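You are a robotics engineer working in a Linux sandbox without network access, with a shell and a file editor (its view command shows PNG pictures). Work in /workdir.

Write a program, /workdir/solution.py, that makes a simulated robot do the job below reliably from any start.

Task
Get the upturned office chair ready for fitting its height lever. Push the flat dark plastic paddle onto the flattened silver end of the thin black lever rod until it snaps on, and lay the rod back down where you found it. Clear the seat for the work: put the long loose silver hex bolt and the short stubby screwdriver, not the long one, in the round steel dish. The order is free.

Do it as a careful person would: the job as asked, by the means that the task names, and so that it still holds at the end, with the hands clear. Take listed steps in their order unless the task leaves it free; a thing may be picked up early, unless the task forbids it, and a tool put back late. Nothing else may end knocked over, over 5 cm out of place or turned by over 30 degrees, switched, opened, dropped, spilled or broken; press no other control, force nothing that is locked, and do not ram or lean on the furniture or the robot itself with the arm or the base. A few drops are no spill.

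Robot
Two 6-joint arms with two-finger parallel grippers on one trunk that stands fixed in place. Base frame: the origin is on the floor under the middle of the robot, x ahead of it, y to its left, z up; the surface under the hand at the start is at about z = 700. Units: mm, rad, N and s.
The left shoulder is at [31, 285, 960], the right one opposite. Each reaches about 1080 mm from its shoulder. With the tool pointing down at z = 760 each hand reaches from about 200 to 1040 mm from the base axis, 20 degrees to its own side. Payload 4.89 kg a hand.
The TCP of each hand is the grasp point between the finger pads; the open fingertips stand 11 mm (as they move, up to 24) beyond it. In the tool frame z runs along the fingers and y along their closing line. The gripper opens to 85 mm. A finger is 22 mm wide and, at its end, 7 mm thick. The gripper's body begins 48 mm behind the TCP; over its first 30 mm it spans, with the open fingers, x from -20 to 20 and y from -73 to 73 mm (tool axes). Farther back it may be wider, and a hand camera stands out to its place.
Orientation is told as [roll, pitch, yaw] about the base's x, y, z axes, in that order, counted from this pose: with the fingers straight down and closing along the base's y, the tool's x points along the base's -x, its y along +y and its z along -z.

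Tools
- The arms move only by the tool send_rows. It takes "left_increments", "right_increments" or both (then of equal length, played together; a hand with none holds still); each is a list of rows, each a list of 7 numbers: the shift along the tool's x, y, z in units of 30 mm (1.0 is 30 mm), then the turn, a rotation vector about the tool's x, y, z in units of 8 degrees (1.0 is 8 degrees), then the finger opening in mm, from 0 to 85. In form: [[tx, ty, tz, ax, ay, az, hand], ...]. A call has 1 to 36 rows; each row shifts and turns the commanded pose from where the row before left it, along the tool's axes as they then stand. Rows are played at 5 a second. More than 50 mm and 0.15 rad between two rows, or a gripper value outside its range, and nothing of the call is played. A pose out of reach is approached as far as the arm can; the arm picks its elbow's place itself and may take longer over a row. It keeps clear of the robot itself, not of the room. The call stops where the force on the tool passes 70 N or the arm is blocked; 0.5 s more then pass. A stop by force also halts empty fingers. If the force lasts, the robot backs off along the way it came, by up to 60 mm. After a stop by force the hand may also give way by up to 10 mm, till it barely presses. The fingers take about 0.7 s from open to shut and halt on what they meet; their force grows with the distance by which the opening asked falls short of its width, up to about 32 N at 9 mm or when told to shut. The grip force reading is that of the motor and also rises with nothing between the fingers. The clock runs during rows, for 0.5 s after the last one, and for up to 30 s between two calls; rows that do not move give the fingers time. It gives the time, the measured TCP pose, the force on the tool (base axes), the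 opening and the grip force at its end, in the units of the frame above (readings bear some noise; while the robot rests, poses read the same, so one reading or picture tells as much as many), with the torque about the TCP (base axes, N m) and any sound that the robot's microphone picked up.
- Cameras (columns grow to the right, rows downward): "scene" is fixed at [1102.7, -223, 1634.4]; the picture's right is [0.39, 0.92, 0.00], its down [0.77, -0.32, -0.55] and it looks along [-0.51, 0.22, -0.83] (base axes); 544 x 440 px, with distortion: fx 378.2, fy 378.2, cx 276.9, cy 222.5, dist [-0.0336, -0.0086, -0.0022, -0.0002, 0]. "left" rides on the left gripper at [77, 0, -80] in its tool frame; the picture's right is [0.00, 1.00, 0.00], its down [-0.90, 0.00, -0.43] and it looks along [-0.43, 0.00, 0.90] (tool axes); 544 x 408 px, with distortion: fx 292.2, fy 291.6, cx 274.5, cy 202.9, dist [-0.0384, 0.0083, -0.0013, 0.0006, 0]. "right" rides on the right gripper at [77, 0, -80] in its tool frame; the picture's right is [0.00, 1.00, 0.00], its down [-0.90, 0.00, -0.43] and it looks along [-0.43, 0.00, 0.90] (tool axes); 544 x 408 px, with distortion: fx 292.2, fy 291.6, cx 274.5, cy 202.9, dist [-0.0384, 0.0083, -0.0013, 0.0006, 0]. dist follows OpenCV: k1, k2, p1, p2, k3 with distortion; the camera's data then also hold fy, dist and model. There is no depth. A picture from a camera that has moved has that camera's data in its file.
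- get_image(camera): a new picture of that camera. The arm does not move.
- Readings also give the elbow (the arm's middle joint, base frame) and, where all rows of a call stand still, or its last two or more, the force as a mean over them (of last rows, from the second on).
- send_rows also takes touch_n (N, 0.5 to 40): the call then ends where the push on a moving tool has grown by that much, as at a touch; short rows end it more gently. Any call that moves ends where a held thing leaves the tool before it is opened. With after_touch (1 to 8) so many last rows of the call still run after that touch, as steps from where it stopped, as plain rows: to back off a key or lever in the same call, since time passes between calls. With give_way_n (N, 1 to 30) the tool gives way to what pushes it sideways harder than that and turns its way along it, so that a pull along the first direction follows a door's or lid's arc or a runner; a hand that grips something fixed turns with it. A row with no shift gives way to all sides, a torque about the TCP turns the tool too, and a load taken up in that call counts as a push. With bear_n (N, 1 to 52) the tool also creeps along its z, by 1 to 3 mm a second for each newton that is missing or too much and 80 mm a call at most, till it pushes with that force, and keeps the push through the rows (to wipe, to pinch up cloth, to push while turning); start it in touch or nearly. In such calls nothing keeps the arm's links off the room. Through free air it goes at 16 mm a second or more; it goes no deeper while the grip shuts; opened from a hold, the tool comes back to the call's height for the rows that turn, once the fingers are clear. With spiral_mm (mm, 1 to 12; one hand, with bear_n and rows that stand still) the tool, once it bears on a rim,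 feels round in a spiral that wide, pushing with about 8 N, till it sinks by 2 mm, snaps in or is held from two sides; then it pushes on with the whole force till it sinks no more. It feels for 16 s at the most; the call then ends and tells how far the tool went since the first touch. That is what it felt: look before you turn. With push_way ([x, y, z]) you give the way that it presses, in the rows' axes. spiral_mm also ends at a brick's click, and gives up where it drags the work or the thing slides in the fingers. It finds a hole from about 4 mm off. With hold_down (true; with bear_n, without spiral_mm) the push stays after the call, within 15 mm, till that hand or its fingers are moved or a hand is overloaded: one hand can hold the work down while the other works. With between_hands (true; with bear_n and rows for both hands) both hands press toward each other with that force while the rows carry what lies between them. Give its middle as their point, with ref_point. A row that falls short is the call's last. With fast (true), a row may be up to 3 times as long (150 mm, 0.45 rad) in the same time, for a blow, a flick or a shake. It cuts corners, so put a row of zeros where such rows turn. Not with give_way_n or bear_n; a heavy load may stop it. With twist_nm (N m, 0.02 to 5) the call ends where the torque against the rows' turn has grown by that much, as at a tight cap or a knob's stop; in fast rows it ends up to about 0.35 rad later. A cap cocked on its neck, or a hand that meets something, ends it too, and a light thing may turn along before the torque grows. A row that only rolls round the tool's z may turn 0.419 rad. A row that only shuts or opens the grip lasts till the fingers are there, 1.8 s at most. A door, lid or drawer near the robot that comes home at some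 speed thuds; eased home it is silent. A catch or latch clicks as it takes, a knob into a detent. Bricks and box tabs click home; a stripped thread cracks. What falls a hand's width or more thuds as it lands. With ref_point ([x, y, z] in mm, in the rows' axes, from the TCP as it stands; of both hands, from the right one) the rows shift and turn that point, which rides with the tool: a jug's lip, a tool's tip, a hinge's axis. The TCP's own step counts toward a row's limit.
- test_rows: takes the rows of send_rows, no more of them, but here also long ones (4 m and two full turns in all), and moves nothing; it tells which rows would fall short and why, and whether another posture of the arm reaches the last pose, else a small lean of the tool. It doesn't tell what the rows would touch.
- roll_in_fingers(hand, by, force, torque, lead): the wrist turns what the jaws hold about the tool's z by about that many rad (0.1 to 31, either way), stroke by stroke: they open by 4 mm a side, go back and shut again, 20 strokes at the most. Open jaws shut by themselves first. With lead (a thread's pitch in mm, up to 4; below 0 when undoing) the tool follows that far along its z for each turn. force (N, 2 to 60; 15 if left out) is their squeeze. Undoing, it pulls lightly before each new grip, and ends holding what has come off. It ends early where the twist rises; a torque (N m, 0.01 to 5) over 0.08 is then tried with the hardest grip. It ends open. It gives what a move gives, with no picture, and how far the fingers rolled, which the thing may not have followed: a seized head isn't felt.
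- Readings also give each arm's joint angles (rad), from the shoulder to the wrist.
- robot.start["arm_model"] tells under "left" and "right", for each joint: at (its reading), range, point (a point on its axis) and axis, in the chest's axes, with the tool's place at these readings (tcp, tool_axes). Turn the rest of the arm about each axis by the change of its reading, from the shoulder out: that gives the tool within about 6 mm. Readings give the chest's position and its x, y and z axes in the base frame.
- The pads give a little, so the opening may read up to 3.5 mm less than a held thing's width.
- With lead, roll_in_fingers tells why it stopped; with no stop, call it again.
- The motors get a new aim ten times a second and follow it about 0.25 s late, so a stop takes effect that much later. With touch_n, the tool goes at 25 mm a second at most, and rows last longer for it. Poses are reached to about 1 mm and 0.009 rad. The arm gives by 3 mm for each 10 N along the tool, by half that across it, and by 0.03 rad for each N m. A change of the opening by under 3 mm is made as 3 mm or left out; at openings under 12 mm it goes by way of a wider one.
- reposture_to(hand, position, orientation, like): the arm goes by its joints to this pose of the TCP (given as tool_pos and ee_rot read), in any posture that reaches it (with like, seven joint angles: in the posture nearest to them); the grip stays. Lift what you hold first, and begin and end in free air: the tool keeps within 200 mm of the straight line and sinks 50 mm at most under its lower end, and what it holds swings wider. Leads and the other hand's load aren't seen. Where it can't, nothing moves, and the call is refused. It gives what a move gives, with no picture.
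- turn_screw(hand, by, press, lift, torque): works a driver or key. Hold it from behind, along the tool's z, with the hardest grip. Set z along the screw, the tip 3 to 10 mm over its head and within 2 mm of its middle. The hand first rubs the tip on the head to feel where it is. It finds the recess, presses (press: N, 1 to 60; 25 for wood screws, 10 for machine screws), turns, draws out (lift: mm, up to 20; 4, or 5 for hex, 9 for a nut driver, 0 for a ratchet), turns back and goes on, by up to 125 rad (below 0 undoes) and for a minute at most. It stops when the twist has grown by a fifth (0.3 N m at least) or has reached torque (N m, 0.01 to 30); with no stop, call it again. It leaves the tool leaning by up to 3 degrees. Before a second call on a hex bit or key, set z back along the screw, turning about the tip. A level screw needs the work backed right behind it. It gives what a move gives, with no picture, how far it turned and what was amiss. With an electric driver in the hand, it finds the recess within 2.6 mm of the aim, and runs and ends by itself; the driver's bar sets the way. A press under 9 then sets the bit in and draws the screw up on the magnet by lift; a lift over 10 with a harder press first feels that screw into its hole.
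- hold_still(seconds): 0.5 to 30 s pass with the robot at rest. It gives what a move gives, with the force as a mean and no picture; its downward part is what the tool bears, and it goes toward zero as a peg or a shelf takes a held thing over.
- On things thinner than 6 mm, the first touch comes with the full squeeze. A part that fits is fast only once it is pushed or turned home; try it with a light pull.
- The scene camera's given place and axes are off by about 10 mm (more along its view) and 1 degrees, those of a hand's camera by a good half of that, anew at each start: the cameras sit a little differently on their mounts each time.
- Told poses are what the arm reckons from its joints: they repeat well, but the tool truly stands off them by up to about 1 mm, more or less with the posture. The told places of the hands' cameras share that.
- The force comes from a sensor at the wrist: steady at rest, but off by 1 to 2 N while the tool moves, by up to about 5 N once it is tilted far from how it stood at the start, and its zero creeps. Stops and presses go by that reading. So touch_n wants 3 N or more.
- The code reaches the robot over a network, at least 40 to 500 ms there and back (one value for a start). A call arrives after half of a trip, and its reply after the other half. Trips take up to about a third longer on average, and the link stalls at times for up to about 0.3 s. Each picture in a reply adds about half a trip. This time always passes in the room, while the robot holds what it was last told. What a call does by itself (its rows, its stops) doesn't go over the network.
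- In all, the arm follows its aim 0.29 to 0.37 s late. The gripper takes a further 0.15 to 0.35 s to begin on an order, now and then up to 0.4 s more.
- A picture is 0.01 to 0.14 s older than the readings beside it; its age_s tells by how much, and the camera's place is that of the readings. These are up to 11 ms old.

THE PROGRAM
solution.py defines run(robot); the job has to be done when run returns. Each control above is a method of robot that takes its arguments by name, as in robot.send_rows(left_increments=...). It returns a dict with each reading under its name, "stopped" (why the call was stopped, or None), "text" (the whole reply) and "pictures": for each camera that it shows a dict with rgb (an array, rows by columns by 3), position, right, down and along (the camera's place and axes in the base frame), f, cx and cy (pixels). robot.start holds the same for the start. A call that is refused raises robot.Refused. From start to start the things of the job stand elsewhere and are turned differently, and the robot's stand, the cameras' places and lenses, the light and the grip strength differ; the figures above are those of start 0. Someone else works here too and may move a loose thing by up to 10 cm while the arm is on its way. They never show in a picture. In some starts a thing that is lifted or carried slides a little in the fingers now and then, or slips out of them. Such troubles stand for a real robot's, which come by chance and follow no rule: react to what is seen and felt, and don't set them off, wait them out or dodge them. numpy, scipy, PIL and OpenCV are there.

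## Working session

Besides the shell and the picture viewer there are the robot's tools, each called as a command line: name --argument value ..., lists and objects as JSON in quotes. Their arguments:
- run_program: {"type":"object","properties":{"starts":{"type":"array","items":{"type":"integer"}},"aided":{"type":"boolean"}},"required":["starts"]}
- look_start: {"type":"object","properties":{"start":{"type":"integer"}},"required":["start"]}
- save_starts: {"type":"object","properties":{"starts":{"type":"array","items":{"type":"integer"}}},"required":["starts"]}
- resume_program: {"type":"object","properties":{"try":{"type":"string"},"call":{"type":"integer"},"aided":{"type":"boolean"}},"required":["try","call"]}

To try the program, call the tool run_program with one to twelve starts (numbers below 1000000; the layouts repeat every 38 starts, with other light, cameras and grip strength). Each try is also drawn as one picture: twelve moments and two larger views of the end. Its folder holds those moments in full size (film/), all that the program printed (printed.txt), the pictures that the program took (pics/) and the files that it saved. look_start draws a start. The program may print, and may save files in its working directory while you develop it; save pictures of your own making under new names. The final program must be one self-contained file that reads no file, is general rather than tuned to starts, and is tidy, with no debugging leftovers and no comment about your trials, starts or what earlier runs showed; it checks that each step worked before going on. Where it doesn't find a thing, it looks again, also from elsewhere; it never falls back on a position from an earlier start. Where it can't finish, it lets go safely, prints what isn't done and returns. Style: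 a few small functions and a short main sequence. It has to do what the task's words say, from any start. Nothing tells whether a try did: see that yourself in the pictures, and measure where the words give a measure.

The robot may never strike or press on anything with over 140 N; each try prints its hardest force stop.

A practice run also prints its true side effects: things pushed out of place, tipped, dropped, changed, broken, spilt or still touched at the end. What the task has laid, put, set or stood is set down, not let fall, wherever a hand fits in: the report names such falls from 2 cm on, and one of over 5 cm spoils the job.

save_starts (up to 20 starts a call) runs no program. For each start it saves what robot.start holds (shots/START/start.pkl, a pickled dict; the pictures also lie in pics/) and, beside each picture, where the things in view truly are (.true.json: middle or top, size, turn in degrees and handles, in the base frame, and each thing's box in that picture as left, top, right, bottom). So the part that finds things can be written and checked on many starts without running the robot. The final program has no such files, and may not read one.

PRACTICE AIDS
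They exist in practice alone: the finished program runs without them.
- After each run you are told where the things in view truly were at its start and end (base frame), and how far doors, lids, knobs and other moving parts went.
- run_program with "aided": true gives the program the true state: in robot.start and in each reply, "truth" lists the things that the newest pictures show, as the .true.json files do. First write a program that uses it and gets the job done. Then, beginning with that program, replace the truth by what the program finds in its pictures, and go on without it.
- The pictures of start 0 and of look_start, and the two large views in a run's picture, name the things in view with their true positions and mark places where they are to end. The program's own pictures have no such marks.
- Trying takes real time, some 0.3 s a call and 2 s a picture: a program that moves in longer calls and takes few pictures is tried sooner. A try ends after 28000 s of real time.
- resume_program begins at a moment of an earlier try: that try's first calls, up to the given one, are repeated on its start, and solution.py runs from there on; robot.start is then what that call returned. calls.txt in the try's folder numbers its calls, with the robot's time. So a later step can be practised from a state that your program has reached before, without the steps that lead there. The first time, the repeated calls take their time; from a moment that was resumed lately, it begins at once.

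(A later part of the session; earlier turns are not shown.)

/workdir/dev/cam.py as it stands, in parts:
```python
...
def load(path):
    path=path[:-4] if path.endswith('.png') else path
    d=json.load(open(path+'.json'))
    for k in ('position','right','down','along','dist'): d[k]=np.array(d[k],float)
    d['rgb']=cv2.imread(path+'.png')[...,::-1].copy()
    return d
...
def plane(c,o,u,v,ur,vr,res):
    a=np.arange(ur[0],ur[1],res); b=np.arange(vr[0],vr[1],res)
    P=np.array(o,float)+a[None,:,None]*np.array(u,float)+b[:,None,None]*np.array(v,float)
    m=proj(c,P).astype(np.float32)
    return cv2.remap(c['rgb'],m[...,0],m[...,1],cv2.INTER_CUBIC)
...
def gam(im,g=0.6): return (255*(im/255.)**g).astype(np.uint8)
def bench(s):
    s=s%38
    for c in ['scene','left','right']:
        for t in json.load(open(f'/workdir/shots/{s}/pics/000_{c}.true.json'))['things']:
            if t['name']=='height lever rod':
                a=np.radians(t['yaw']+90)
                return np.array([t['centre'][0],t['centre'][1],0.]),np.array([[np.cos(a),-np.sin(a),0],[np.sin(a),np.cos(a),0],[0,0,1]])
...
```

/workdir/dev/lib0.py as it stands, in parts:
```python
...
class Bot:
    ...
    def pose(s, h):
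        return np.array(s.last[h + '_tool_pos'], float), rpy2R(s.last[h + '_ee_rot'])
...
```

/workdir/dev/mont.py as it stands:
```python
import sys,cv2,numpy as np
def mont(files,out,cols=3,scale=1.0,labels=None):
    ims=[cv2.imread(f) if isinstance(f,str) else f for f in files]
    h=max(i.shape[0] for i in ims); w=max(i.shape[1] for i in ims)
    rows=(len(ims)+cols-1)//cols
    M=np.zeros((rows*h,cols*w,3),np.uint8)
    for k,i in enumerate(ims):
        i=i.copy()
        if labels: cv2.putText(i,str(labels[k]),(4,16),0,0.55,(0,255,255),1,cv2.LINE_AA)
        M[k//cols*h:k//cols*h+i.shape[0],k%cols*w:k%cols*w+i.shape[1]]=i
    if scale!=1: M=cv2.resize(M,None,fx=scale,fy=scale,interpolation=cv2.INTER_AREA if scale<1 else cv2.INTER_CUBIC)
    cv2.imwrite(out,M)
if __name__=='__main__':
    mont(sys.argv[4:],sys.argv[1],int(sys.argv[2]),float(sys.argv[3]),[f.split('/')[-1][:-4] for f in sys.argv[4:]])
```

```bash
cd /workdir; ls runs; D=runs/007_start3; python3 dev/mont.py v/a.png 3 0.9 $(ls $D/pics/*.png | tail -n 6)
```

```text
002_start1
004_start3
005_start25
006_start3
007_start3
```

View /workdir/v/a.png

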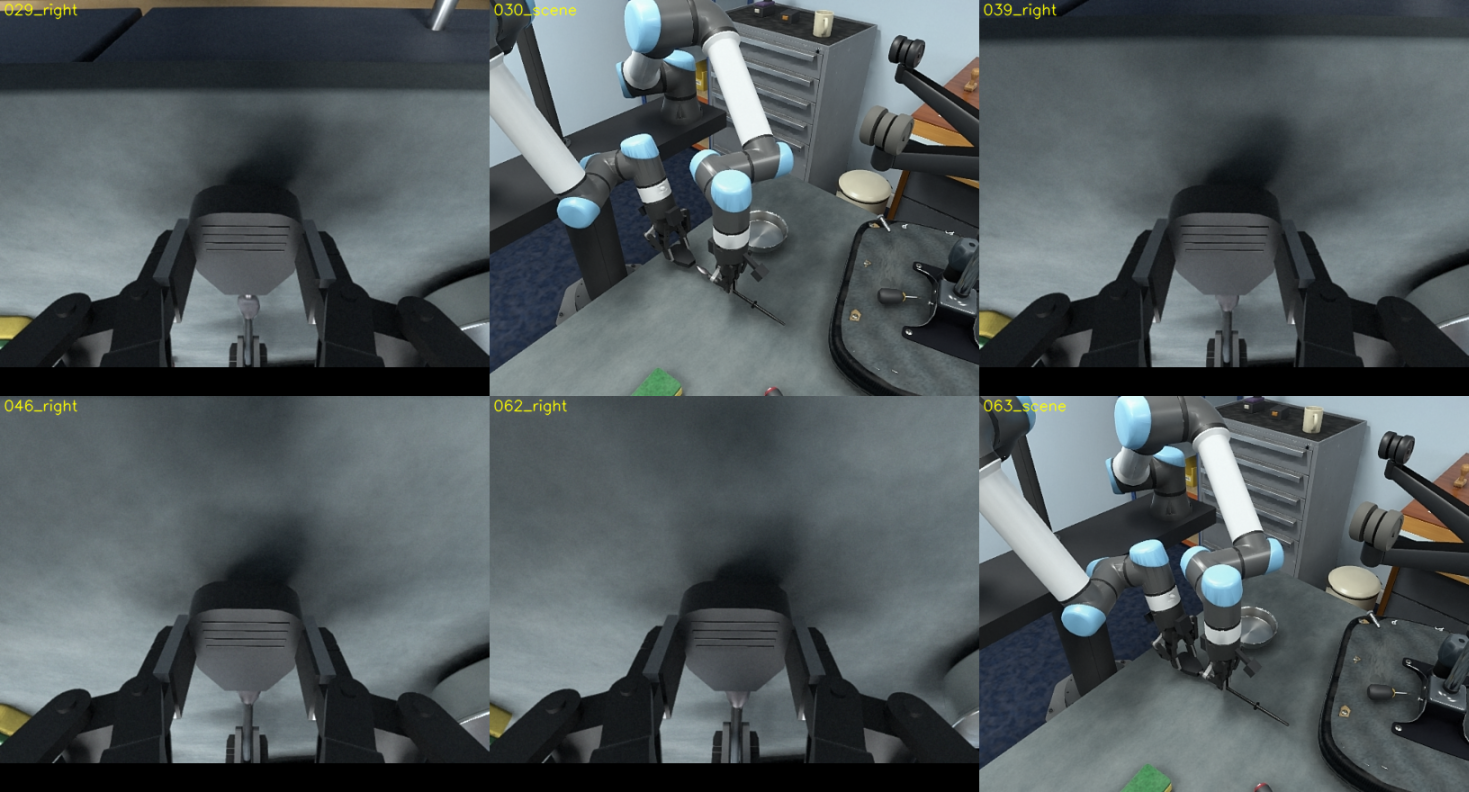

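```bash
cd /workdir; sed -n 18,36p runs/007_start3/calls.txt; cat > dev/e4.py <<'E'
def run(robot):
    b = Bot(robot); b.grip = {'left': 0., 'right': 0.}
    def log(tag):
        r = b.last
        print(tag, 'L', r['left_tool_pos'], r['left_ee_rot'], r['left_force'], 'R', r['right_tool_pos'], r['right_ee_rot'], r['right_force'], r['stopped'])
        extra = [l for l in r['text'].split('\n') if not l.startswith(('left', 'right', 'chest', 'time'))]
        if extra: print('   ', extra)
    def see():
        r = robot.get_image(camera='scene')
        print([(t['centre'], t['yaw'], t['tilt']) for t in r['truth'] if t['name'] in ('height lever rod', 'lever paddle')])
    b.last = robot.hold_still(seconds=0.5); log('start'); see()
    p, R = b.pose('right'); d = R.T @ [1, 0, 0.04]
    b.last = robot.send_rows(right_increments=[[0, 0, 0, 0, 0, 0, 0]] * 10, bear_n=22, spiral_mm=4, push_way=[float(v) for v in d]); log('spiral'); see()
    b.last = robot.hold_still(seconds=0.5); log('after')
    robot.get_image(camera='right'); robot.get_image(camera='left')
    for i in range(6):
        b.last = robot.send_rows(right_increments=[[*(-d * 4 / 30), 0, 0, 0, 0]]); log('pull')
    see()
E
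cat dev/lib0.py dev/e4.py > solution.py
```

```text
18 29.5 s get_image
19 30.7 s send_rows
20 32.4 s hold_still
21 33.7 s send_rows
22 35.6 s send_rows
23 35.9 s get_image
24 36.3 s get_image
25 36.7 s test_rows
26 37.7 s send_rows
27 38.8 s send_rows
28 39.9 s send_rows
29 40.9 s send_rows
30 42.0 s send_rows
31 43.0 s send_rows
32 43.3 s get_image
33 44.5 s send_rows
34 45.6 s send_rows
35 46.6 s send_rows
36 47.7 s send_rows
```

resume_program --try "runs/007_start3" --call 31 --aided true

```text
start 3: the program ran to its end; ended at 66 s after 14 calls; force stops 0; side effects: height lever was pushed out of place; lever paddle is still touched; height lever is still touched; picture: runs/008_start3/film.png
truly, at the start (base frame, mm): height lever rod middle [536.0, -24.0, 708.0], turned -90.0 degrees; hex bolt middle [880.0, 380.0, 779.0], turned -39.0 degrees; steel parts dish middle [619.0, 180.0, 721.0], turned -49.0 degrees; stubby screwdriver middle [1011.0, 167.0, 786.0], turned 38.0 degrees; castor middle [843.0, 290.0, 1229.0], turned -90.0 degrees; third castor wheel middle [843.0, 287.0, 1245.0], turned to -0.0 degrees (shut 0.0, open 360.0); lever paddle middle [591.0, -200.0, 707.0], turned -90.0 degrees; sponge middle [745.0, -310.0, 716.0]; worn castor middle [941.0, -24.0, 1229.0], turned -90.0 degrees; worn castor wheel middle [941.0, -27.0, 1245.0], turned to -0.0 degrees (shut 0.0, open 360.0)
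truly, at the end (base frame, mm): height lever rod middle [715.0, -22.0, 730.0], turned -90.0 degrees; hex bolt middle [880.0, 380.0, 779.0], turned -39.0 degrees; steel parts dish middle [619.0, 180.0, 721.0], turned -49.0 degrees; stubby screwdriver middle [1011.0, 167.0, 786.0], turned 38.0 degrees; lever paddle middle [557.0, -21.0, 724.0], turned -90.0 degrees; sponge middle [745.0, -310.0, 716.0]; cross-head screwdriver middle [1003.0, -194.0, 711.0], turned -22.0 degrees; near right plate screw middle [1060.0, 103.0, 767.0], turned -75.0 degrees; near left plate screw middle [1007.0, 296.0, 767.0], turned -75.0 degrees
truly, parts that move: third castor wheel turns from 0 (shut) to 360 (open) degrees: -0 at the start, -0 to -0 on the way, -0 at the end; worn castor wheel turns from 0 (shut) to 360 (open) degrees: -0 at the start, -0 to -0 on the way, -0 at the end; parts drawer slides from 0 (shut) to 330 (open) mm: 0 at the start, 0 to 0 on the way, 0 at the end; spare castor wheel turns from 0 (shut) to 360 (open) degrees: -0 at the start, -0 to -0 on the way, -0 at the end; tool drawer slides from 0 (shut) to 330 (open) mm: 0 at the start, 0 to 0 on the way, 0 at the end; lever keeper screw turns from 0 (shut) to 1080 (open) degrees: 0 at the start, 0 to 0 on the way, 0 at the end; keeper tab washer turns from 0 (shut) to 180 (open) degrees: -0 at the start, -0 to -0 on the way, -0 at the end
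start L [686.4, -22.9, 746.7] [0.0, 0.0, 3.14] [0.2, 0.3, -1.0] R [519.5, -23.3, 741.2] [0.0, -0.351, -0.003] [-0.3, 0.3, 1.1] None
[([707.0, -23.0, 728.0], -90.0, 92), ([539.0, -24.0, 723.0], -90.0, 90)]
spiral L [693.3, -22.1, 748.9] [0.002, 0.019, 3.14] [0.8, 0.5, -0.7] R [561.9, -20.8, 743.3] [-0.003, -0.356, -0.004] [-1.6, 0.0, -0.2] stopped in row 10 (right hand): it sank and bears again, or is held from two sides; the commanded pose is now the measured one
    ['the right tool went since the first touch: [31.9, 2.2, 1.5]', 'heard: snap', 'stopped in row 10 (right hand): it sank and bears again, or is held from two sides; the commanded pose is now the measured one']
[([715.0, -22.0, 730.0], -90.0, 92), ([581.0, -21.0, 725.0], -90.0, 92)]
after L [693.2, -22.1, 748.9] [0.002, 0.019, 3.14] [0.0, 0.4, -1.0] R [561.7, -20.8, 743.3] [-0.005, -0.354, -0.004] [-0.4, -0.1, 0.0] None
pull L [691.3, -22.2, 748.4] [0.0, 0.016, 3.138] [-6.8, 0.5, -0.6] R [559.7, -21.3, 743.1] [-0.003, -0.354, -0.004] [6.8, 0.4, -0.1] None
pull L [689.3, -22.8, 747.8] [0.0, 0.013, 3.136] [-11.2, 0.9, -0.5] R [557.4, -21.2, 743.0] [-0.003, -0.354, -0.005] [11.8, 0.2, -0.5] None
pull L [686.9, -22.9, 746.9] [0.0, 0.005, 3.136] [-17.2, 0.8, 0.4] R [555.1, -21.4, 743.0] [-0.003, -0.36, -0.005] [17.8, -0.2, -1.2] None
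pull L [693.3, -22.0, 748.9] [0.001, 0.021, 3.141] [-0.6, 0.0, -1.7] R [545.4, -20.6, 742.6] [-0.005, -0.356, -0.004] [0.5, 0.4, 0.8] None
    ['heard: pop']
pull L [693.2, -22.0, 748.9] [0.001, 0.019, 3.14] [-0.7, 0.1, -1.5] R [542.0, -20.9, 742.2] [-0.005, -0.356, -0.004] [0.4, 0.4, 0.5] None
pull L [693.3, -22.0, 748.9] [0.001, 0.019, 3.14] [-0.7, 0.2, -1.4] R [537.9, -20.9, 742.4] [-0.003, -0.356, -0.004] [0.7, 0.3, 0.0] None
[([715.0, -22.0, 730.0], -90.0, 92), ([557.0, -21.0, 724.0], -90.0, 91)]
```

```bash
cd /workdir; tail -3 runs/008_start3/calls.txt; python3 - <<'E'
s=open('dev/e4.py').read()
s=s[:s.index("    b.last = robot.send_rows(right_increments=[[0, 0")]+'''
    def log(tag):
        r = b.last
        extra = [l for l in r['text'].split('\\n') if not l.startswith(('left', 'right', 'chest', 'time'))]
        print(tag, (np.array(r['left_tool_pos']) - r['right_tool_pos']).round(1), r['right_force'], r['left_ft_torque'], extra)
    for i in range(18):
        b.last = robot.send_rows(right_increments=[[*(d * 2.2 / 30), 0, 0, 0, 0]]); log('push')
        if 'snap' in b.last['text']: break
    see()
'''
open('dev/e5.py','w').write(s)
E
cat dev/lib0.py dev/e5.py > solution.py
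```

```text
43 64.5 s send_rows
44 65.6 s send_rows
45 65.9 s get_image
```

resume_program --try "runs/008_start3" --call 45 --aided true

```text
start 3: the program ran to its end; ended at 86 s after 19 calls; force stops 0; side effects: height lever was pushed out of place; lever paddle is still touched; height lever is still touched; picture: runs/009_start3/film.png
truly, at the start (base frame, mm): height lever rod middle [536.0, -24.0, 708.0], turned -90.0 degrees; hex bolt middle [880.0, 380.0, 779.0], turned -39.0 degrees; steel parts dish middle [619.0, 180.0, 721.0], turned -49.0 degrees; stubby screwdriver middle [1011.0, 167.0, 786.0], turned 38.0 degrees; castor middle [843.0, 290.0, 1229.0], turned -90.0 degrees; third castor wheel middle [843.0, 287.0, 1245.0], turned to -0.0 degrees (shut 0.0, open 360.0); lever paddle middle [591.0, -200.0, 707.0], turned -90.0 degrees; sponge middle [745.0, -310.0, 716.0]; worn castor middle [941.0, -24.0, 1229.0], turned -90.0 degrees; worn castor wheel middle [941.0, -27.0, 1245.0], turned to -0.0 degrees (shut 0.0, open 360.0)
truly, at the end (base frame, mm): height lever rod middle [721.0, -21.0, 732.0], turned -90.0 degrees; hex bolt middle [880.0, 380.0, 779.0], turned -39.0 degrees; steel parts dish middle [619.0, 180.0, 721.0], turned -49.0 degrees; stubby screwdriver middle [1011.0, 167.0, 786.0], turned 38.0 degrees; lever paddle middle [587.0, -21.0, 725.0], turned -90.0 degrees; sponge middle [745.0, -310.0, 716.0]; cross-head screwdriver middle [1003.0, -194.0, 711.0], turned -22.0 degrees; near right plate screw middle [1060.0, 103.0, 767.0], turned -75.0 degrees; near left plate screw middle [1007.0, 296.0, 767.0], turned -75.0 degrees
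truly, parts that move: third castor wheel turns from 0 (shut) to 360 (open) degrees: -0 at the start, -0 to -0 on the way, -0 at the end; worn castor wheel turns from 0 (shut) to 360 (open) degrees: -0 at the start, -0 to -0 on the way, -0 at the end; tool drawer slides from 0 (shut) to 330 (open) mm: 0 at the start, 0 to 0 on the way, 0 at the end; parts drawer slides from 0 (shut) to 330 (open) mm: 0 at the start, 0 to 0 on the way, 0 at the end
start L [693.2, -22.0, 748.9] [0.002, 0.019, 3.14] [-0.6, 0.3, -2.0] R [537.9, -20.8, 742.1] [-0.003, -0.356, -0.003] [0.8, 0.2, 0.2] None
[([715.0, -22.0, 730.0], -90.0, 92), ([557.0, -21.0, 724.0], -90.0, 91)]
push [153.   -1.2   6.6] [0.2, 0.3, 0.1] [-0.05, -0.1, 0.01] []
push [151.2  -1.1   6.9] [0.3, 0.2, 0.6] [-0.01, -0.05, 0.01] []
push [148.6  -1.8   6.7] [0.0, 0.2, 0.7] [-0.03, 0.0, 0.0] []
push [146.7  -1.    6.8] [-0.2, 0.5, 0.6] [0.02, -0.1, 0.0] []
push [144.5  -1.6   5.9] [0.0, 0.3, 0.3] [-0.03, -0.05, 0.0] []
push [141.6  -1.1   6.1] [-0.2, 0.0, 0.9] [-0.03, -0.09, 0.0] []
push [140.   -1.1   6.2] [0.0, 0.6, 0.6] [-0.05, -0.06, 0.0] []
push [137.6  -1.6   6.2] [0.0, 0.5, 1.0] [-0.02, -0.05, -0.01] []
push [135.8  -0.8   6.3] [-0.1, 0.5, 1.2] [0.03, -0.09, -0.01] []
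push [133.5  -1.2   6. ] [-0.1, -0.1, 1.1] [-0.02, -0.09, -0.04] []
push [133.1  -1.3   6. ] [-3.8, -0.2, 1.1] [0.01, -0.15, -0.04] []
push [132.3  -1.    6.4] [-6.3, 0.7, 1.3] [-0.01, -0.16, -0.04] []
push [132.2  -1.1   6.4] [-8.7, 0.0, 1.9] [-0.01, -0.28, -0.07] []
push [132.1  -1.    6.6] [-12.2, 0.9, 2.1] [0.01, -0.32, -0.02] []
push [132.   -0.9   6.8] [-15.2, 1.0, 2.4] [0.02, -0.33, 0.0] []
push [131.   -0.7   6.5] [-16.7, 0.9, 2.8] [-0.01, -0.35, -0.02] ['heard: snap']
[([721.0, -21.0, 732.0], -90.0, 93), ([587.0, -21.0, 725.0], -90.0, 93)]
```

```bash
cd /workdir; mkdir -p src; cat > src/a_base.py <<'E'
"""Fit the paddle to the height lever and clear the bolt and the stubby screwdriver into the dish.

Lengths are in mm and forces in N. Angles are in degrees, except for the arms' joints.
"""
import itertools
from collections import namedtuple

import cv2
import numpy as np
from scipy.optimize import least_squares
from scipy.spatial.transform import Rotation

HANDS = ('left', 'right')
UP = np.array([0., 0., 1.])
DOWN = np.diag([-1., 1., -1.])      # the tool's axes with the fingers straight down
BENCH = 700.                        # height of the bench top
SEAT = BENCH + 70                   # height of the seat's upturned underside


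class Trouble(Exception):
    """A step did not work."""


# ---------------------------------------------------------------- geometry

def turn(axis, degrees):
    """Rotation matrices about one base axis."""
    return Rotation.from_rotvec(np.multiply.outer(degrees, np.eye(3)['xyz'.index(axis)]), degrees=True).as_matrix()


def unit(v):
    return v / np.linalg.norm(v, axis=-1, keepdims=True)


def dot(a, b):
    return np.sum(a * b, axis=-1)


def wrap(degrees):
    return (degrees + 180) % 360 - 180


def grid(*choices):
    """Every combination of the choices, as one array for each."""
    return np.array(list(itertools.product(*choices)), float).T


class Place(namedtuple('Place', 'x y z yaw score', defaults=[0.])):
    """Where a thing lies: its middle on the surface that bears it, and its heading."""

    @property
    def point(self):
        return np.array([self.x, self.y, self.z])

    def world(self, points):
        return np.asarray(points, float) @ turn('z', self.yaw).T + self.point

    def local(self, points):
        return (points - self.point) @ turn('z', self.yaw)

    def apart(self, other):
        return float(np.hypot(self.x - other[0], self.y - other[1]))


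# ---------------------------------------------------------------- the arms as chains of balls

def finger_reach(gap):
    """How far the fingertips stand beyond the TCP."""
    return np.sqrt(57.5 ** 2 - (gap / 2 - 5.5) ** 2) - 33


def finger_balls(gap):
    """Balls (x, y, z, radius) in the tool frame that fill the fingers and their linkage."""
    tip, y = finger_reach(gap), gap / 2
    balls = [(x, y + 3.5, tip - back, 3.5) for x in (-7.5, 0, 7.5) for back in (3.5, 11)]
    balls += [(x, y + 6, tip - back, 7) for x in (-5, 5) for back in (21, 32)]
    balls += [(x, y + 18, tip - 49, 15) for x in (-6, 6)]
    balls += [(0, y / 2 + 42, -54, 19), (0, y / 2 + 12, -52, 21), (0, 56, -76, 20)]
    return np.array(balls + [(x, -y, z, r) for x, y, z, r in balls])


PALM_BALLS = np.array([(0, 0, -95, 44), (0, 0, -135, 46), (55, 0, -108, 22), (82, 0, -92, 30)], float)


class Arm:
    """Inverse kinematics of one arm, elbow up.

    A posture is seven numbers: the TCP, the way the fingers point, and the last joint's angle.
    Straight lines between postures never run that joint past its stops.
    """
    UPPER, FORE, OFFSET, WRIST, HAND = 425., 392., 134., 100., 242.

    def __init__(self, name, start):
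        model = start['arm_model'][name]
        self.side = 1 if name == 'right' else -1
        self.base = np.array(start['chest position']) + model['point'][0]
        self.roll_limit = model['range'][6][1] - 0.06

    def solve(self, tcp, along):
        """The links' balls, the tool's x with the last joint at zero, and the elbow's bend (0 if out of reach)."""
        hub = tcp - self.HAND * along
        rel = hub - self.base
        span = np.maximum(np.hypot(rel[:, 0], rel[:, 1]), self.OFFSET + 1)
        bearing = np.arctan2(rel[:, 1], rel[:, 0]) - self.side * np.arcsin(self.OFFSET / span)
        out = np.stack([np.cos(bearing), np.sin(bearing), 0 * bearing], -1)
        inward = self.side * np.cross(UP, out)
        ahead = self.side * unit(np.cross(along, inward))
        wrist = hub - self.WRIST * ahead - self.OFFSET * inward
        far, high = dot(wrist - self.base, out), wrist[:, 2] - self.base[2]
        bend = np.arccos(np.clip((far ** 2 + high ** 2 - self.UPPER ** 2 - self.FORE ** 2)
                                 / (2 * self.UPPER * self.FORE), -1, 1))
        rise = np.arctan2(high, far) + np.arctan2(self.FORE * np.sin(bend), self.UPPER + self.FORE * np.cos(bend))
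        elbow = self.base + self.UPPER * (np.cos(rise)[:, None] * out + np.sin(rise)[:, None] * UP)
        links = [(self.base + 138 * inward, elbow + 138 * inward, 6, 58), (elbow + 70 * inward, elbow, 2, 60),
                 (elbow + 7 * inward, wrist + 7 * inward, 9, 44), (wrist - 13 * inward, wrist + 110 * inward, 4, 43),
                 (hub - 112 * ahead, hub, 4, 43), (hub - 22 * along, hub + 70 * along, 3, 43)]
        balls = [np.c_[a + t * (b - a), np.full(len(a), r)] for a, b, n, r in links for t in np.linspace(0, 1, n)]
        usable = (bend < 2.75) & (np.abs(dot(along, inward)) < 0.9) & (dot(ahead, out) > -0.2)
        return np.stack(balls, 1), -ahead, bend * usable

    def postures(self, tcp, axes):
        """The postures for tool poses."""
        tcp, axes = np.reshape(tcp, (-1, 3)), np.reshape(axes, (-1, 3, 3))
        along = axes[:, :, 2]
        zero = self.solve(tcp, along)[1]
        return np.c_[tcp, along, np.arctan2(dot(np.cross(zero, axes[:, :, 0]), along), dot(zero, axes[:, :, 0]))]

    def unfold(self, postures):
        """The tool's axes, the links' balls and the elbow's bend (0 where the arm cannot stand so)."""
        along, roll = unit(postures[:, 3:6]), postures[:, 6:]
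        links, zero, bend = self.solve(postures[:, :3], along)
        x = np.cos(roll) * zero + np.sin(roll) * np.cross(along, zero)
        return np.stack([x, np.cross(along, x), along], -1), links, bend * (np.abs(roll[:, 0]) < self.roll_limit)


def carried(balls, tcp, axes):
    """Balls given in the tool frame, in the base frame for each tool pose."""
    centres = tcp[:, None] + balls[:, :3] @ np.swapaxes(axes, 1, 2)
    return np.concatenate([centres, np.broadcast_to(balls[:, 3:], centres.shape[:2] + (1,))], -1)
E
cat > dev/t.py <<'E'
import sys,re,pickle; sys.path.insert(0,'dev')
exec(open('src/a_base.py').read())
from cam import load,plane,grid as g2,gam
for s in (0,5,9,26,37):
    st=pickle.load(open(f'shots/{s}/start.pkl','rb'))
    for h in HANDS:
        a=Arm(h,st); P=a.postures(st[h+'_tool_pos'],DOWN); ax,l,b=a.unfold(P)
        print(s,h,a.base,P[0,6].round(3),b.round(3),st[h+'_joint angles'],(l[0,8,:3]-st[h+'_elbow']).round(1),np.abs(ax[0]-DOWN).max().round(4))
def ori(yaw, tilt): return turn('z',yaw)@turn('y',-tilt)@DOWN
for h,p,R,q in [('left',[660,480,1130],ori(-35,65),[-0.712, 0.035, 0.0, 2.073, 2.588, 0.492, -1.031]),('right',[920,-130,880],ori(60,45),[0.01, 0.956, 0.0, 1.147, 2.578, 0.918, -0.867])]:
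    a=Arm(h,st); P=a.postures(p,R); print(P[0,6],a.unfold(P)[2],q)
from mont import mont
ims=[]
for s in (6,9,25,34):
    c=load(f'shots/{s}/pics/000_scene'); ims.append(g2(gam(plane(c,[0,0,797],[1,0,0],[0,-1,0],(-200,400),(-700,700),2)),(-200,400),(-700,700),2,100)[...,::-1])
mont(ims,'v/a.png',4)
E
python3 dev/t.py; grep -h grip_force runs/*/printed.txt | sort | uniq -c
```

```text
0 left [ 59.8 420.  959.9] -0.209 [1.714] [0.209, 0.058, 0.0, 1.716, 1.773, 1.571, 0.209] [-0.4 -0.1  0.1] 0.0
0 right [  59.8 -420.   959.9] -0.021 [1.564] [-0.021, 0.148, 0.0, 1.564, 1.714, 1.571, -0.021] [ 0.2 -0.1  0.2] 0.0
5 left [ 59.9 420.2 960.1] 0.187 [1.5] [-0.187, 0.354, 0.0, 1.501, 1.857, 1.573, -0.188] [ 0.6 -0.2 -0.6] 0.0
5 right [  59.9 -419.8  960.1] 0.335 [1.671] [0.335, 0.22, 0.0, 1.67, 1.89, 1.569, 0.335] [ 0.4  0.2 -0.3] 0.0
9 left [ 60.  420.  959.9] -0.27 [1.598] [0.271, 0.112, 0.0, 1.595, 1.705, 1.573, 0.269] [-0.9 -0.2  0.1] 0.0
9 right [  60.  -420.   959.9] -0.078 [1.708] [-0.079, 0.145, 0.0, 1.709, 1.854, 1.571, -0.079] [-0.3  0.2 -0.6] 0.0
26 left [ 60.2 420.  959.9] -0.236 [1.67] [0.237, 0.082, 0.0, 1.67, 1.754, 1.573, 0.234] [ 0.5 -0.1 -0.5] 0.0
26 right [  60.2 -420.   959.9] -0.066 [1.736] [-0.065, 0.223, 0.0, 1.735, 1.958, 1.573, -0.063] [ 0.2 -0.2  0.2] 0.0
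37 left [ 60.1 419.9 959.8] 0.012 [1.786] [-0.012, 0.03, 0.0, 1.785, 1.815, 1.571, -0.012] [-0.   0.1 -0.5] 0.0
37 right [  60.1 -420.1  959.8] 0.162 [1.46] [0.161, 0.248, 0.0, 1.463, 1.712, 1.571, 0.162] [ 0.1 -0.4 -0.4] 0.0
1.0318657247956933 [2.07171295] [-0.712, 0.035, 0.0, 2.073, 2.588, 0.492, -1.031]
-0.8745773654846214 [1.13957068] [0.01, 0.956, 0.0, 1.147, 2.578, 0.918, -0.867]
      1 dict_keys(['stopped', 'text', 'time', 'left_tool_pos', 'left_ee_rot', 'left_force', 'left_ft_torque', 'left_finger_gap', 'left_grip_force', 'left_joint angles', 'left_elbow', 'right_tool_pos', 'right_ee_rot', 'right_force', 'right_ft_torque', 'right_finger_gap', 'right_grip_force', 'right_joint angles', 'right_elbow', "left joints allow a turn about the tool's z of", 'chest position', 'chest axes', 'truth', 'pictures']) dict_keys([])
      2 left_grip_force: 0.0
      1 left_grip_force: 0.1
      2 right_grip_force: 0.0
      1 right_grip_force: 0.1
```

View /workdir/v/a.png

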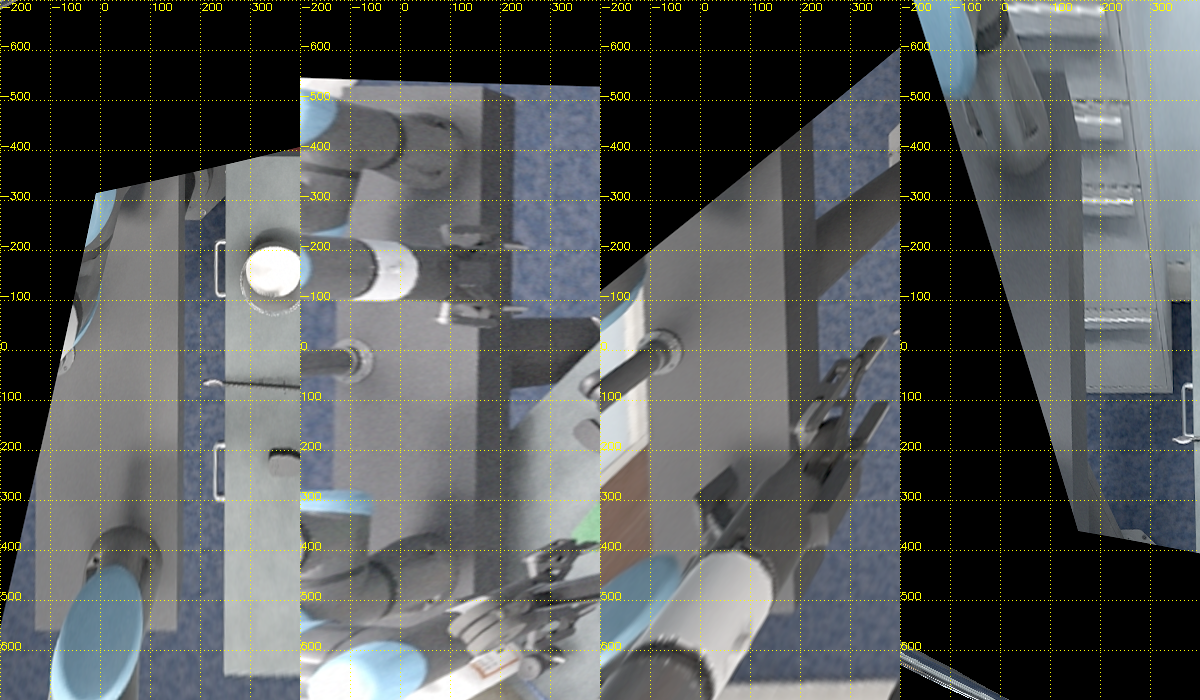

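```bash
cd /workdir; cat > src/b_view.py <<'E'


# ---------------------------------------------------------------- pictures

class View:
    """A picture, the camera's true place, and the pixels in which nothing hides the work."""

    def __init__(self, picture, mount=np.zeros(6), blockers=()):
        self.picture, self.blockers = picture, np.reshape(blockers, (-1, 4))
        told = np.array([picture['right'], picture['down'], picture['along']], float)
        self.eye = picture['position'] + mount[:3] @ told
        self.axes = Rotation.from_rotvec(mount[3:6]).as_matrix() @ told
        self.focal = np.array([picture['f'], picture.get('fy', picture['f'])], float)
        self.middle = np.array([picture['cx'], picture['cy']], float)
        self.lens = np.array(picture.get('dist', np.zeros(5)), float)

    def project(self, points):
        seen = (points - self.eye) @ self.axes.T
        x, y = np.moveaxis(np.clip(seen[..., :2] / np.maximum(seen[..., 2:], 1e-3), -2, 2), -1, 0)
        k1, k2, p1, p2 = self.lens[:4]
        r2 = x * x + y * y
        gain = 1 + k1 * np.minimum(r2, 2) + k2 * np.minimum(r2, 2) ** 2
        bent = [x * gain + 2 * p1 * x * y + p2 * (r2 + 2 * x * x), y * gain + 2 * p2 * x * y + p1 * (r2 + 2 * y * y)]
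        return np.stack(bent, -1) * self.focal + self.middle

    def cast(self, pixels, height):
        """Where the pixels' rays meet a level plane."""
        matrix = np.array([[self.focal[0], 0, self.middle[0]], [0, self.focal[1], self.middle[1]], [0, 0, 1]])
        plain = cv2.undistortPoints(np.reshape(pixels, (-1, 1, 2)), matrix, self.lens)[:, 0]
        rays = np.c_[plain, np.ones(len(plain))] @ self.axes
        return self.eye + rays * (height - self.eye[2]) / rays[:, 2:]

    def clear(self):
        """1 at the pixels that no blocker covers."""
        mask = np.ones(self.picture['rgb'].shape[:2], np.uint8)
        ring = np.linspace(0, 2 * np.pi, 16, endpoint=False)[:, None]
        for *centre, radius in self.blockers:
            ray = centre - self.eye
            if ray @ self.axes[2] > radius:
                across = unit(np.cross(ray, self.axes[1]))
                outline = centre + radius * (np.cos(ring) * across + np.sin(ring) * unit(np.cross(ray, across)))
                cv2.fillConvexPoly(mask, np.round(self.project(outline)).astype(np.int32), 0)
        return mask

    def from_above(self, centre, height, cells, step):
        """The picture laid on a level plane (rows along y, columns along x): log colours, NaN where unseen."""
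        offsets = np.arange(-cells, cells + 1) * step
        x, y = np.meshgrid(centre[0] + offsets, centre[1] + offsets)
        where = self.project(np.stack([x, y, np.full_like(x, height)], -1)).astype(np.float32)
        pixels = step * self.focal[0] / np.linalg.norm(self.eye - [centre[0], centre[1], height])
        rgb = cv2.GaussianBlur(self.picture['rgb'].astype(np.float32), (0, 0), max(0.5, 0.4 * pixels))
        colours = np.log(cv2.remap(rgb, where, None, cv2.INTER_LINEAR) + 6)
        colours[cv2.remap(self.clear().astype(np.float32), where, None, cv2.INTER_LINEAR) < 0.999] = np.nan
        return colours


Looks = namedtuple('Looks', 'height reach features match')
Looks.__doc__ = """How to find a thing: features(log colours, step) gives maps of the plane at this height over its
support; match(at) scores a placing from at(map's name, along, across), for spots up to reach from its middle."""


def search(views, looks, centre, radius, step, yaws, allowed=None):
    """The best placing of a thing round centre (x, y, height of the support), by its score summed over the views."""
    inner, margin = int(radius / step), int(looks.reach / step) + 2
    maps = [looks.features(view.from_above(centre, centre[2] + looks.height, inner + margin, step), step)
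            for view in views]
    offsets = np.arange(-inner, inner + 1) * step
    x, y = np.meshgrid(centre[0] + offsets, centre[1] + offsets)
    weight = 1 if allowed is None else allowed(np.stack([x, y, np.full_like(x, centre[2])], -1))
    best = Place(*centre[:3], 0., -np.inf)
    for yaw in yaws:
        spin = turn('z', yaw)[:2, :2] / step

        def reader(layers):
            def at(name, along, across):
                column, row = np.round(spin @ (along, across)).astype(int) + margin
                return layers[name][row:row + 2 * inner + 1, column:column + 2 * inner + 1]
            return at

        score = weight * sum(looks.match(reader(layers)) for layers in maps)
        peak = np.unravel_index(np.argmax(score), score.shape)
        if score[peak] > best.score:
            best = Place(x[peak], y[peak], centre[2], wrap(yaw), float(score[peak]))
    return best


def evidence(contrast, full):
    """A contrast as a share of a full one, from 0 (none, reversed or unseen) to 1."""
    return np.fmin(np.fmax(contrast / np.float32(full), 0), 1)


def mean(terms):
    terms = list(terms)
    return sum(terms) / np.float32(len(terms))


def blur(layer, size):
    """A Gaussian blur that leaves out unseen cells."""
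    seen = ~np.isnan(layer)
    total = cv2.GaussianBlur(np.where(seen, layer, np.float32(0)), (0, 0), size)
    return total / np.where(seen, cv2.GaussianBlur(seen.astype(np.float32), (0, 0), size), np.float32(np.nan))


def light(colours):
    return colours.mean(-1)


# ---------------------------------------------------------------- the hand cameras' mounts

def bench_grain(view, centre, cells):
    """The bench top's fine mottle from above at 1 mm a cell, and where it is bare."""
    level = light(view.from_above(centre, BENCH, cells, 1.))
    grain = np.nan_to_num(blur(level, 1.2) - blur(level, 6), nan=1)
    bare = cv2.erode((np.abs(grain) < 0.06).astype(np.uint8), np.ones((9, 9)))
    return grain * bare, bare


def matching_spots(first, second, slack, half=24):
    """Pairs of cells at which two maps of the bench show the same patch."""
    pairs = []
    spots = range(half + slack, len(first[0]) - half - slack, half)
    for row, column in itertools.product(spots, spots):
        patch = np.s_[row - half:row + half + 1, column - half:column + half + 1]
        if min(first[1][patch].mean(), second[1][patch].mean()) < 0.95:
            continue
        wide = half + slack
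        fit = cv2.matchTemplate(second[0][row - wide:row + wide + 1, column - wide:column + wide + 1],
                                first[0][patch], cv2.TM_CCOEFF_NORMED)
        _, likeness, _, (u, v) = cv2.minMaxLoc(fit)
        if likeness > 0.35 and 0 < min(u, v) and max(u, v) < 2 * slack:
            fine = [(a - c) / (2 * (a - 2 * b + c) - 1e-9) for a, b, c in (fit[v, u - 1:u + 2], fit[v - 1:v + 2, u])]
            pairs.append([(column, row), (column + u - slack + fine[0], row + v - slack + fine[1])])
    return np.reshape(pairs, (-1, 2, 2))


def fit_mount(pictures, centre, cells=230):
    """The shift and turn of a hand camera that make its views of the bench agree, and how many spots bear it out."""
    mount, spread = np.zeros(6), np.array([6, 6, 6, 0.012, 0.012, 0.012])
    for slack in (24, 6):
        views = [View(picture, mount) for picture in pictures]
        grains = [bench_grain(view, centre, cells) for view in views]
        ties = []
        for i, j in itertools.combinations(range(len(views)), 2):
            pairs = matching_spots(grains[i], grains[j], slack) + centre[:2] - cells
            if len(pairs):
                points = np.concatenate([pairs, np.full((len(pairs), 2, 1), BENCH)], -1)
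                ties.append((i, j, views[i].project(points[:, 0]), views[j].project(points[:, 1])))

        def misfit(mount):
            views = [View(picture, mount) for picture in pictures]
            gaps = [(views[i].cast(a, BENCH) - views[j].cast(b, BENCH))[:, :2].ravel() for i, j, a, b in ties]
            return np.concatenate(gaps + [mount / spread])

        solution = least_squares(misfit, mount, loss='cauchy', f_scale=1., x_scale=spread)
        mount = solution.x
    return mount, int(np.sum(np.abs(solution.fun[:-6]).reshape(-1, 2).max(1, initial=0) < 1))
E
cat > src/c_looks.py <<'E'


# ---------------------------------------------------------------- what the things look like

SEAT_MIDDLE, SEAT_HALF = np.array([-32., 23.]), np.array([189., 248.])      # from the column, in the chair's axes


def chair_match(at):
    """A grey cover inside a black rim, with the black tilt mechanism on it."""
    angles = np.linspace(0, 2 * np.pi, 40, endpoint=False)
    rim = np.stack([np.cos(angles), np.sin(angles)], -1)
    rim = SEAT_HALF * rim / np.sum(rim ** 4, -1, keepdims=True) ** 0.25
    edges = [(SEAT_MIDDLE + 0.95 * spot, SEAT_MIDDLE + 1.045 * spot) for spot in rim]
    plate = [((way * 52, v), (way * 30, v)) for way in (-1, 1) for v in (-60, -30, 0, 30, 60)]
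    plate += [((u, way * 128), (u, way * 102)) for way in (-1, 1) for u in (-60, -20, 20, 60)]
    return mean(evidence(at('light', *pale) - at('light', *dark), 0.4) for pale, dark in edges + plate)


CHAIR = Looks(0, 320, lambda colours, step: {'light': light(colours)}, chair_match)
E
cat > dev/env.py <<'E'
import sys,re,pickle,json,glob,time,os; sys.path.insert(0,'/workdir/dev')
_src=''.join(open(f).read() for f in sorted(glob.glob('/workdir/src/*.py')))
exec(compile(_src,'solution','exec'))
import cam as C
from mont import mont
def true_chair(s):
    o,R=C.bench(s); p=o+R@[572,239.3,770]
    return Place(*p,np.degrees(np.arctan2(R[1,0],R[0,0]))+15.3)
def start_of(s): return pickle.load(open(f'/workdir/shots/{s}/start.pkl','rb'))
E
cat > dev/t.py <<'E'
exec(open('dev/env.py').read())
for s in range(38):
    st=start_of(s); t=time.time()
    bl=[]
    for h in HANDS:
        a=Arm(h,st); P=a.postures(st[h+'_tool_pos'],DOWN); ax,l,b=a.unfold(P)
        bl.append(l[0]); fb=np.r_[finger_balls(85)+[0,0,0,5],PALM_BALLS[:2]]; bl.append(carried(fb,P[:,:3],ax)[0])
    V=[View(p,blockers=np.concatenate(bl)) for p in st['pictures'].values()]
    c=search(V,CHAIR,[950,0,SEAT],550,8.,np.arange(0,360,5))
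    T=true_chair(s)
    c2=search(V,CHAIR,[950,0,SEAT],550,8.,[y for y in np.arange(0,360,5) if abs(wrap(y-T.yaw))>20])
    print(s,np.round([c.x-T.x,c.y-T.y,wrap(c.yaw-T.yaw),c.score,c2.score,c2.yaw],2),round(time.time()-t,1))
E
python3 dev/t.py
```

```text
0 [  -8.     20.7     4.7     1.14    0.97 -160.  ] 1.1
1 [ -16.     52.7     4.7     0.77    0.68 -160.  ] 1.1
2 [ -12.     18.7     4.7     0.8     0.73 -165.  ] 1.1
3 [ -22.     -7.3    -0.3     0.89    0.75 -165.  ] 1.1
4 [-390.    34.7 -105.3    0.7    0.7  -90. ] 1.1
5 [   4.      0.7     4.7     1.11    1.   -160.  ] 1.1
6 [  -6.     -1.3     4.7     1.12    0.89 -160.  ] 1.1
7 [  10.    -23.3    -5.3     0.79    0.7  -170.  ] 1.1
8 [   2.     -5.3     4.7     1.02    0.9  -160.  ] 1.2
9 [  3.32  -5.75   4.7    1.18   0.91 155.  ] 1.2
10 [ -14.      8.7     4.7     0.91    0.85 -160.  ] 1.1
11 [   2.      0.7     4.7     0.95    0.87 -160.  ] 1.1
12 [   2.     -5.3     4.7     0.71    0.68 -175.  ] 1.1
13 [  16.      8.7     4.7     0.94    0.84 -180.  ] 1.0
14 [-448.   -167.3  -100.3     0.68    0.68  -85.  ] 1.1
15 [-14.     4.7   -0.3    0.66   0.62  85.  ] 1.1
16 [-502.     64.7   164.7     0.77    0.77 -180.  ] 1.2
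17 [   0.     8.7    4.7    0.7    0.6 -165. ] 1.2
18 [-520.    114.7   164.7     0.73    0.73 -180.  ] 1.1
19 [ -12.    -13.3    -0.3     0.76    0.71 -150.  ] 1.1
20 [ -14.     -5.3     4.7     1.05    0.85 -145.  ] 1.1
21 [ -14.     42.7    -0.3     0.78    0.71 -165.  ] 1.1
22 [-478.    -27.3   -20.3     0.71    0.71   -5.  ] 1.1
23 [   2.      0.7    14.7     0.71    0.64 -165.  ] 1.1
24 [  -6.     12.7     9.7     0.94    0.86 -165.  ] 1.1
25 [ -18.    -13.3    -5.3     0.64    0.59 -175.  ] 1.1
26 [ 12.32  10.25   4.7    0.95   0.78 155.  ] 1.0
27 [  -6.     -7.3    -0.3     1.04    0.91 -160.  ] 1.1
28 [  18.      4.7    -0.3     0.89    0.74 -160.  ] 1.1
29 [ -24.    -23.3    -0.3     0.9     0.75 -165.  ] 1.1
30 [-576.     16.7   164.7     0.67    0.67 -180.  ] 1.1
31 [  -4.      2.7     4.7     0.85    0.79 -160.  ] 1.1
32 [  -8.      4.7     4.7     0.69    0.59 -160.  ] 1.1
33 [  -6.      8.7     4.7     1.09    0.97 -160.  ] 1.1
34 [-20.    -5.3    4.7    0.76   0.63  40.  ] 1.1
35 [ -20.      2.7    -5.3     0.86    0.75 -170.  ] 1.1
36 [-358.    162.7  -120.3     0.63    0.63 -105.  ] 1.1
37 [  -8.     -3.3     4.7     0.89    0.8  -160.  ] 1.1
```

```bash
cd /workdir; cat >> dev/env.py <<'E'
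def start_views(s):
    st=start_of(s); bl=[]
    for h in HANDS:
        a=Arm(h,st); P=a.postures(st[h+'_tool_pos'],DOWN); ax,l,b=a.unfold(P)
        bl.append(l[0]); fb=np.r_[finger_balls(85)+[0,0,0,5],PALM_BALLS[:2]]; bl.append(carried(fb,P[:,:3],ax)[0])
    return [View(p,blockers=np.concatenate(bl)) for p in st['pictures'].values()]
def show(col,g=0.6):
    im=np.nan_to_num(np.exp(col)-6,nan=0).clip(0,255); im=(255*(im/255)**g).astype(np.uint8)[...,::-1].copy()
    im[np.isnan(col[...,0])]=(90,0,90); return im
E
cat > dev/t.py <<'E'
exec(open('dev/env.py').read())
ims=[]
for s in (4,14,16,18,22,30,36,1):
    T=true_chair(s)
    for v in start_views(s):
        im=show(v.from_above(T.point-[100,0,0],SEAT,130,3.))
        a=np.linspace(0,6.28,40); r=np.stack([np.cos(a),np.sin(a)],-1); r=SEAT_MIDDLE+SEAT_HALF*r/np.sum(r**4,-1,keepdims=True)**.25
        for p in T.world(np.c_[r,0*a]): cv2.circle(im,(int((p[0]-T.x+100)/3+130),int((p[1]-T.y)/3+130)),1,(0,255,0),-1)
        ims.append(im)
mont(ims,'v/a.png',6)
E
python3 dev/t.py
```

```text
(no output)
```

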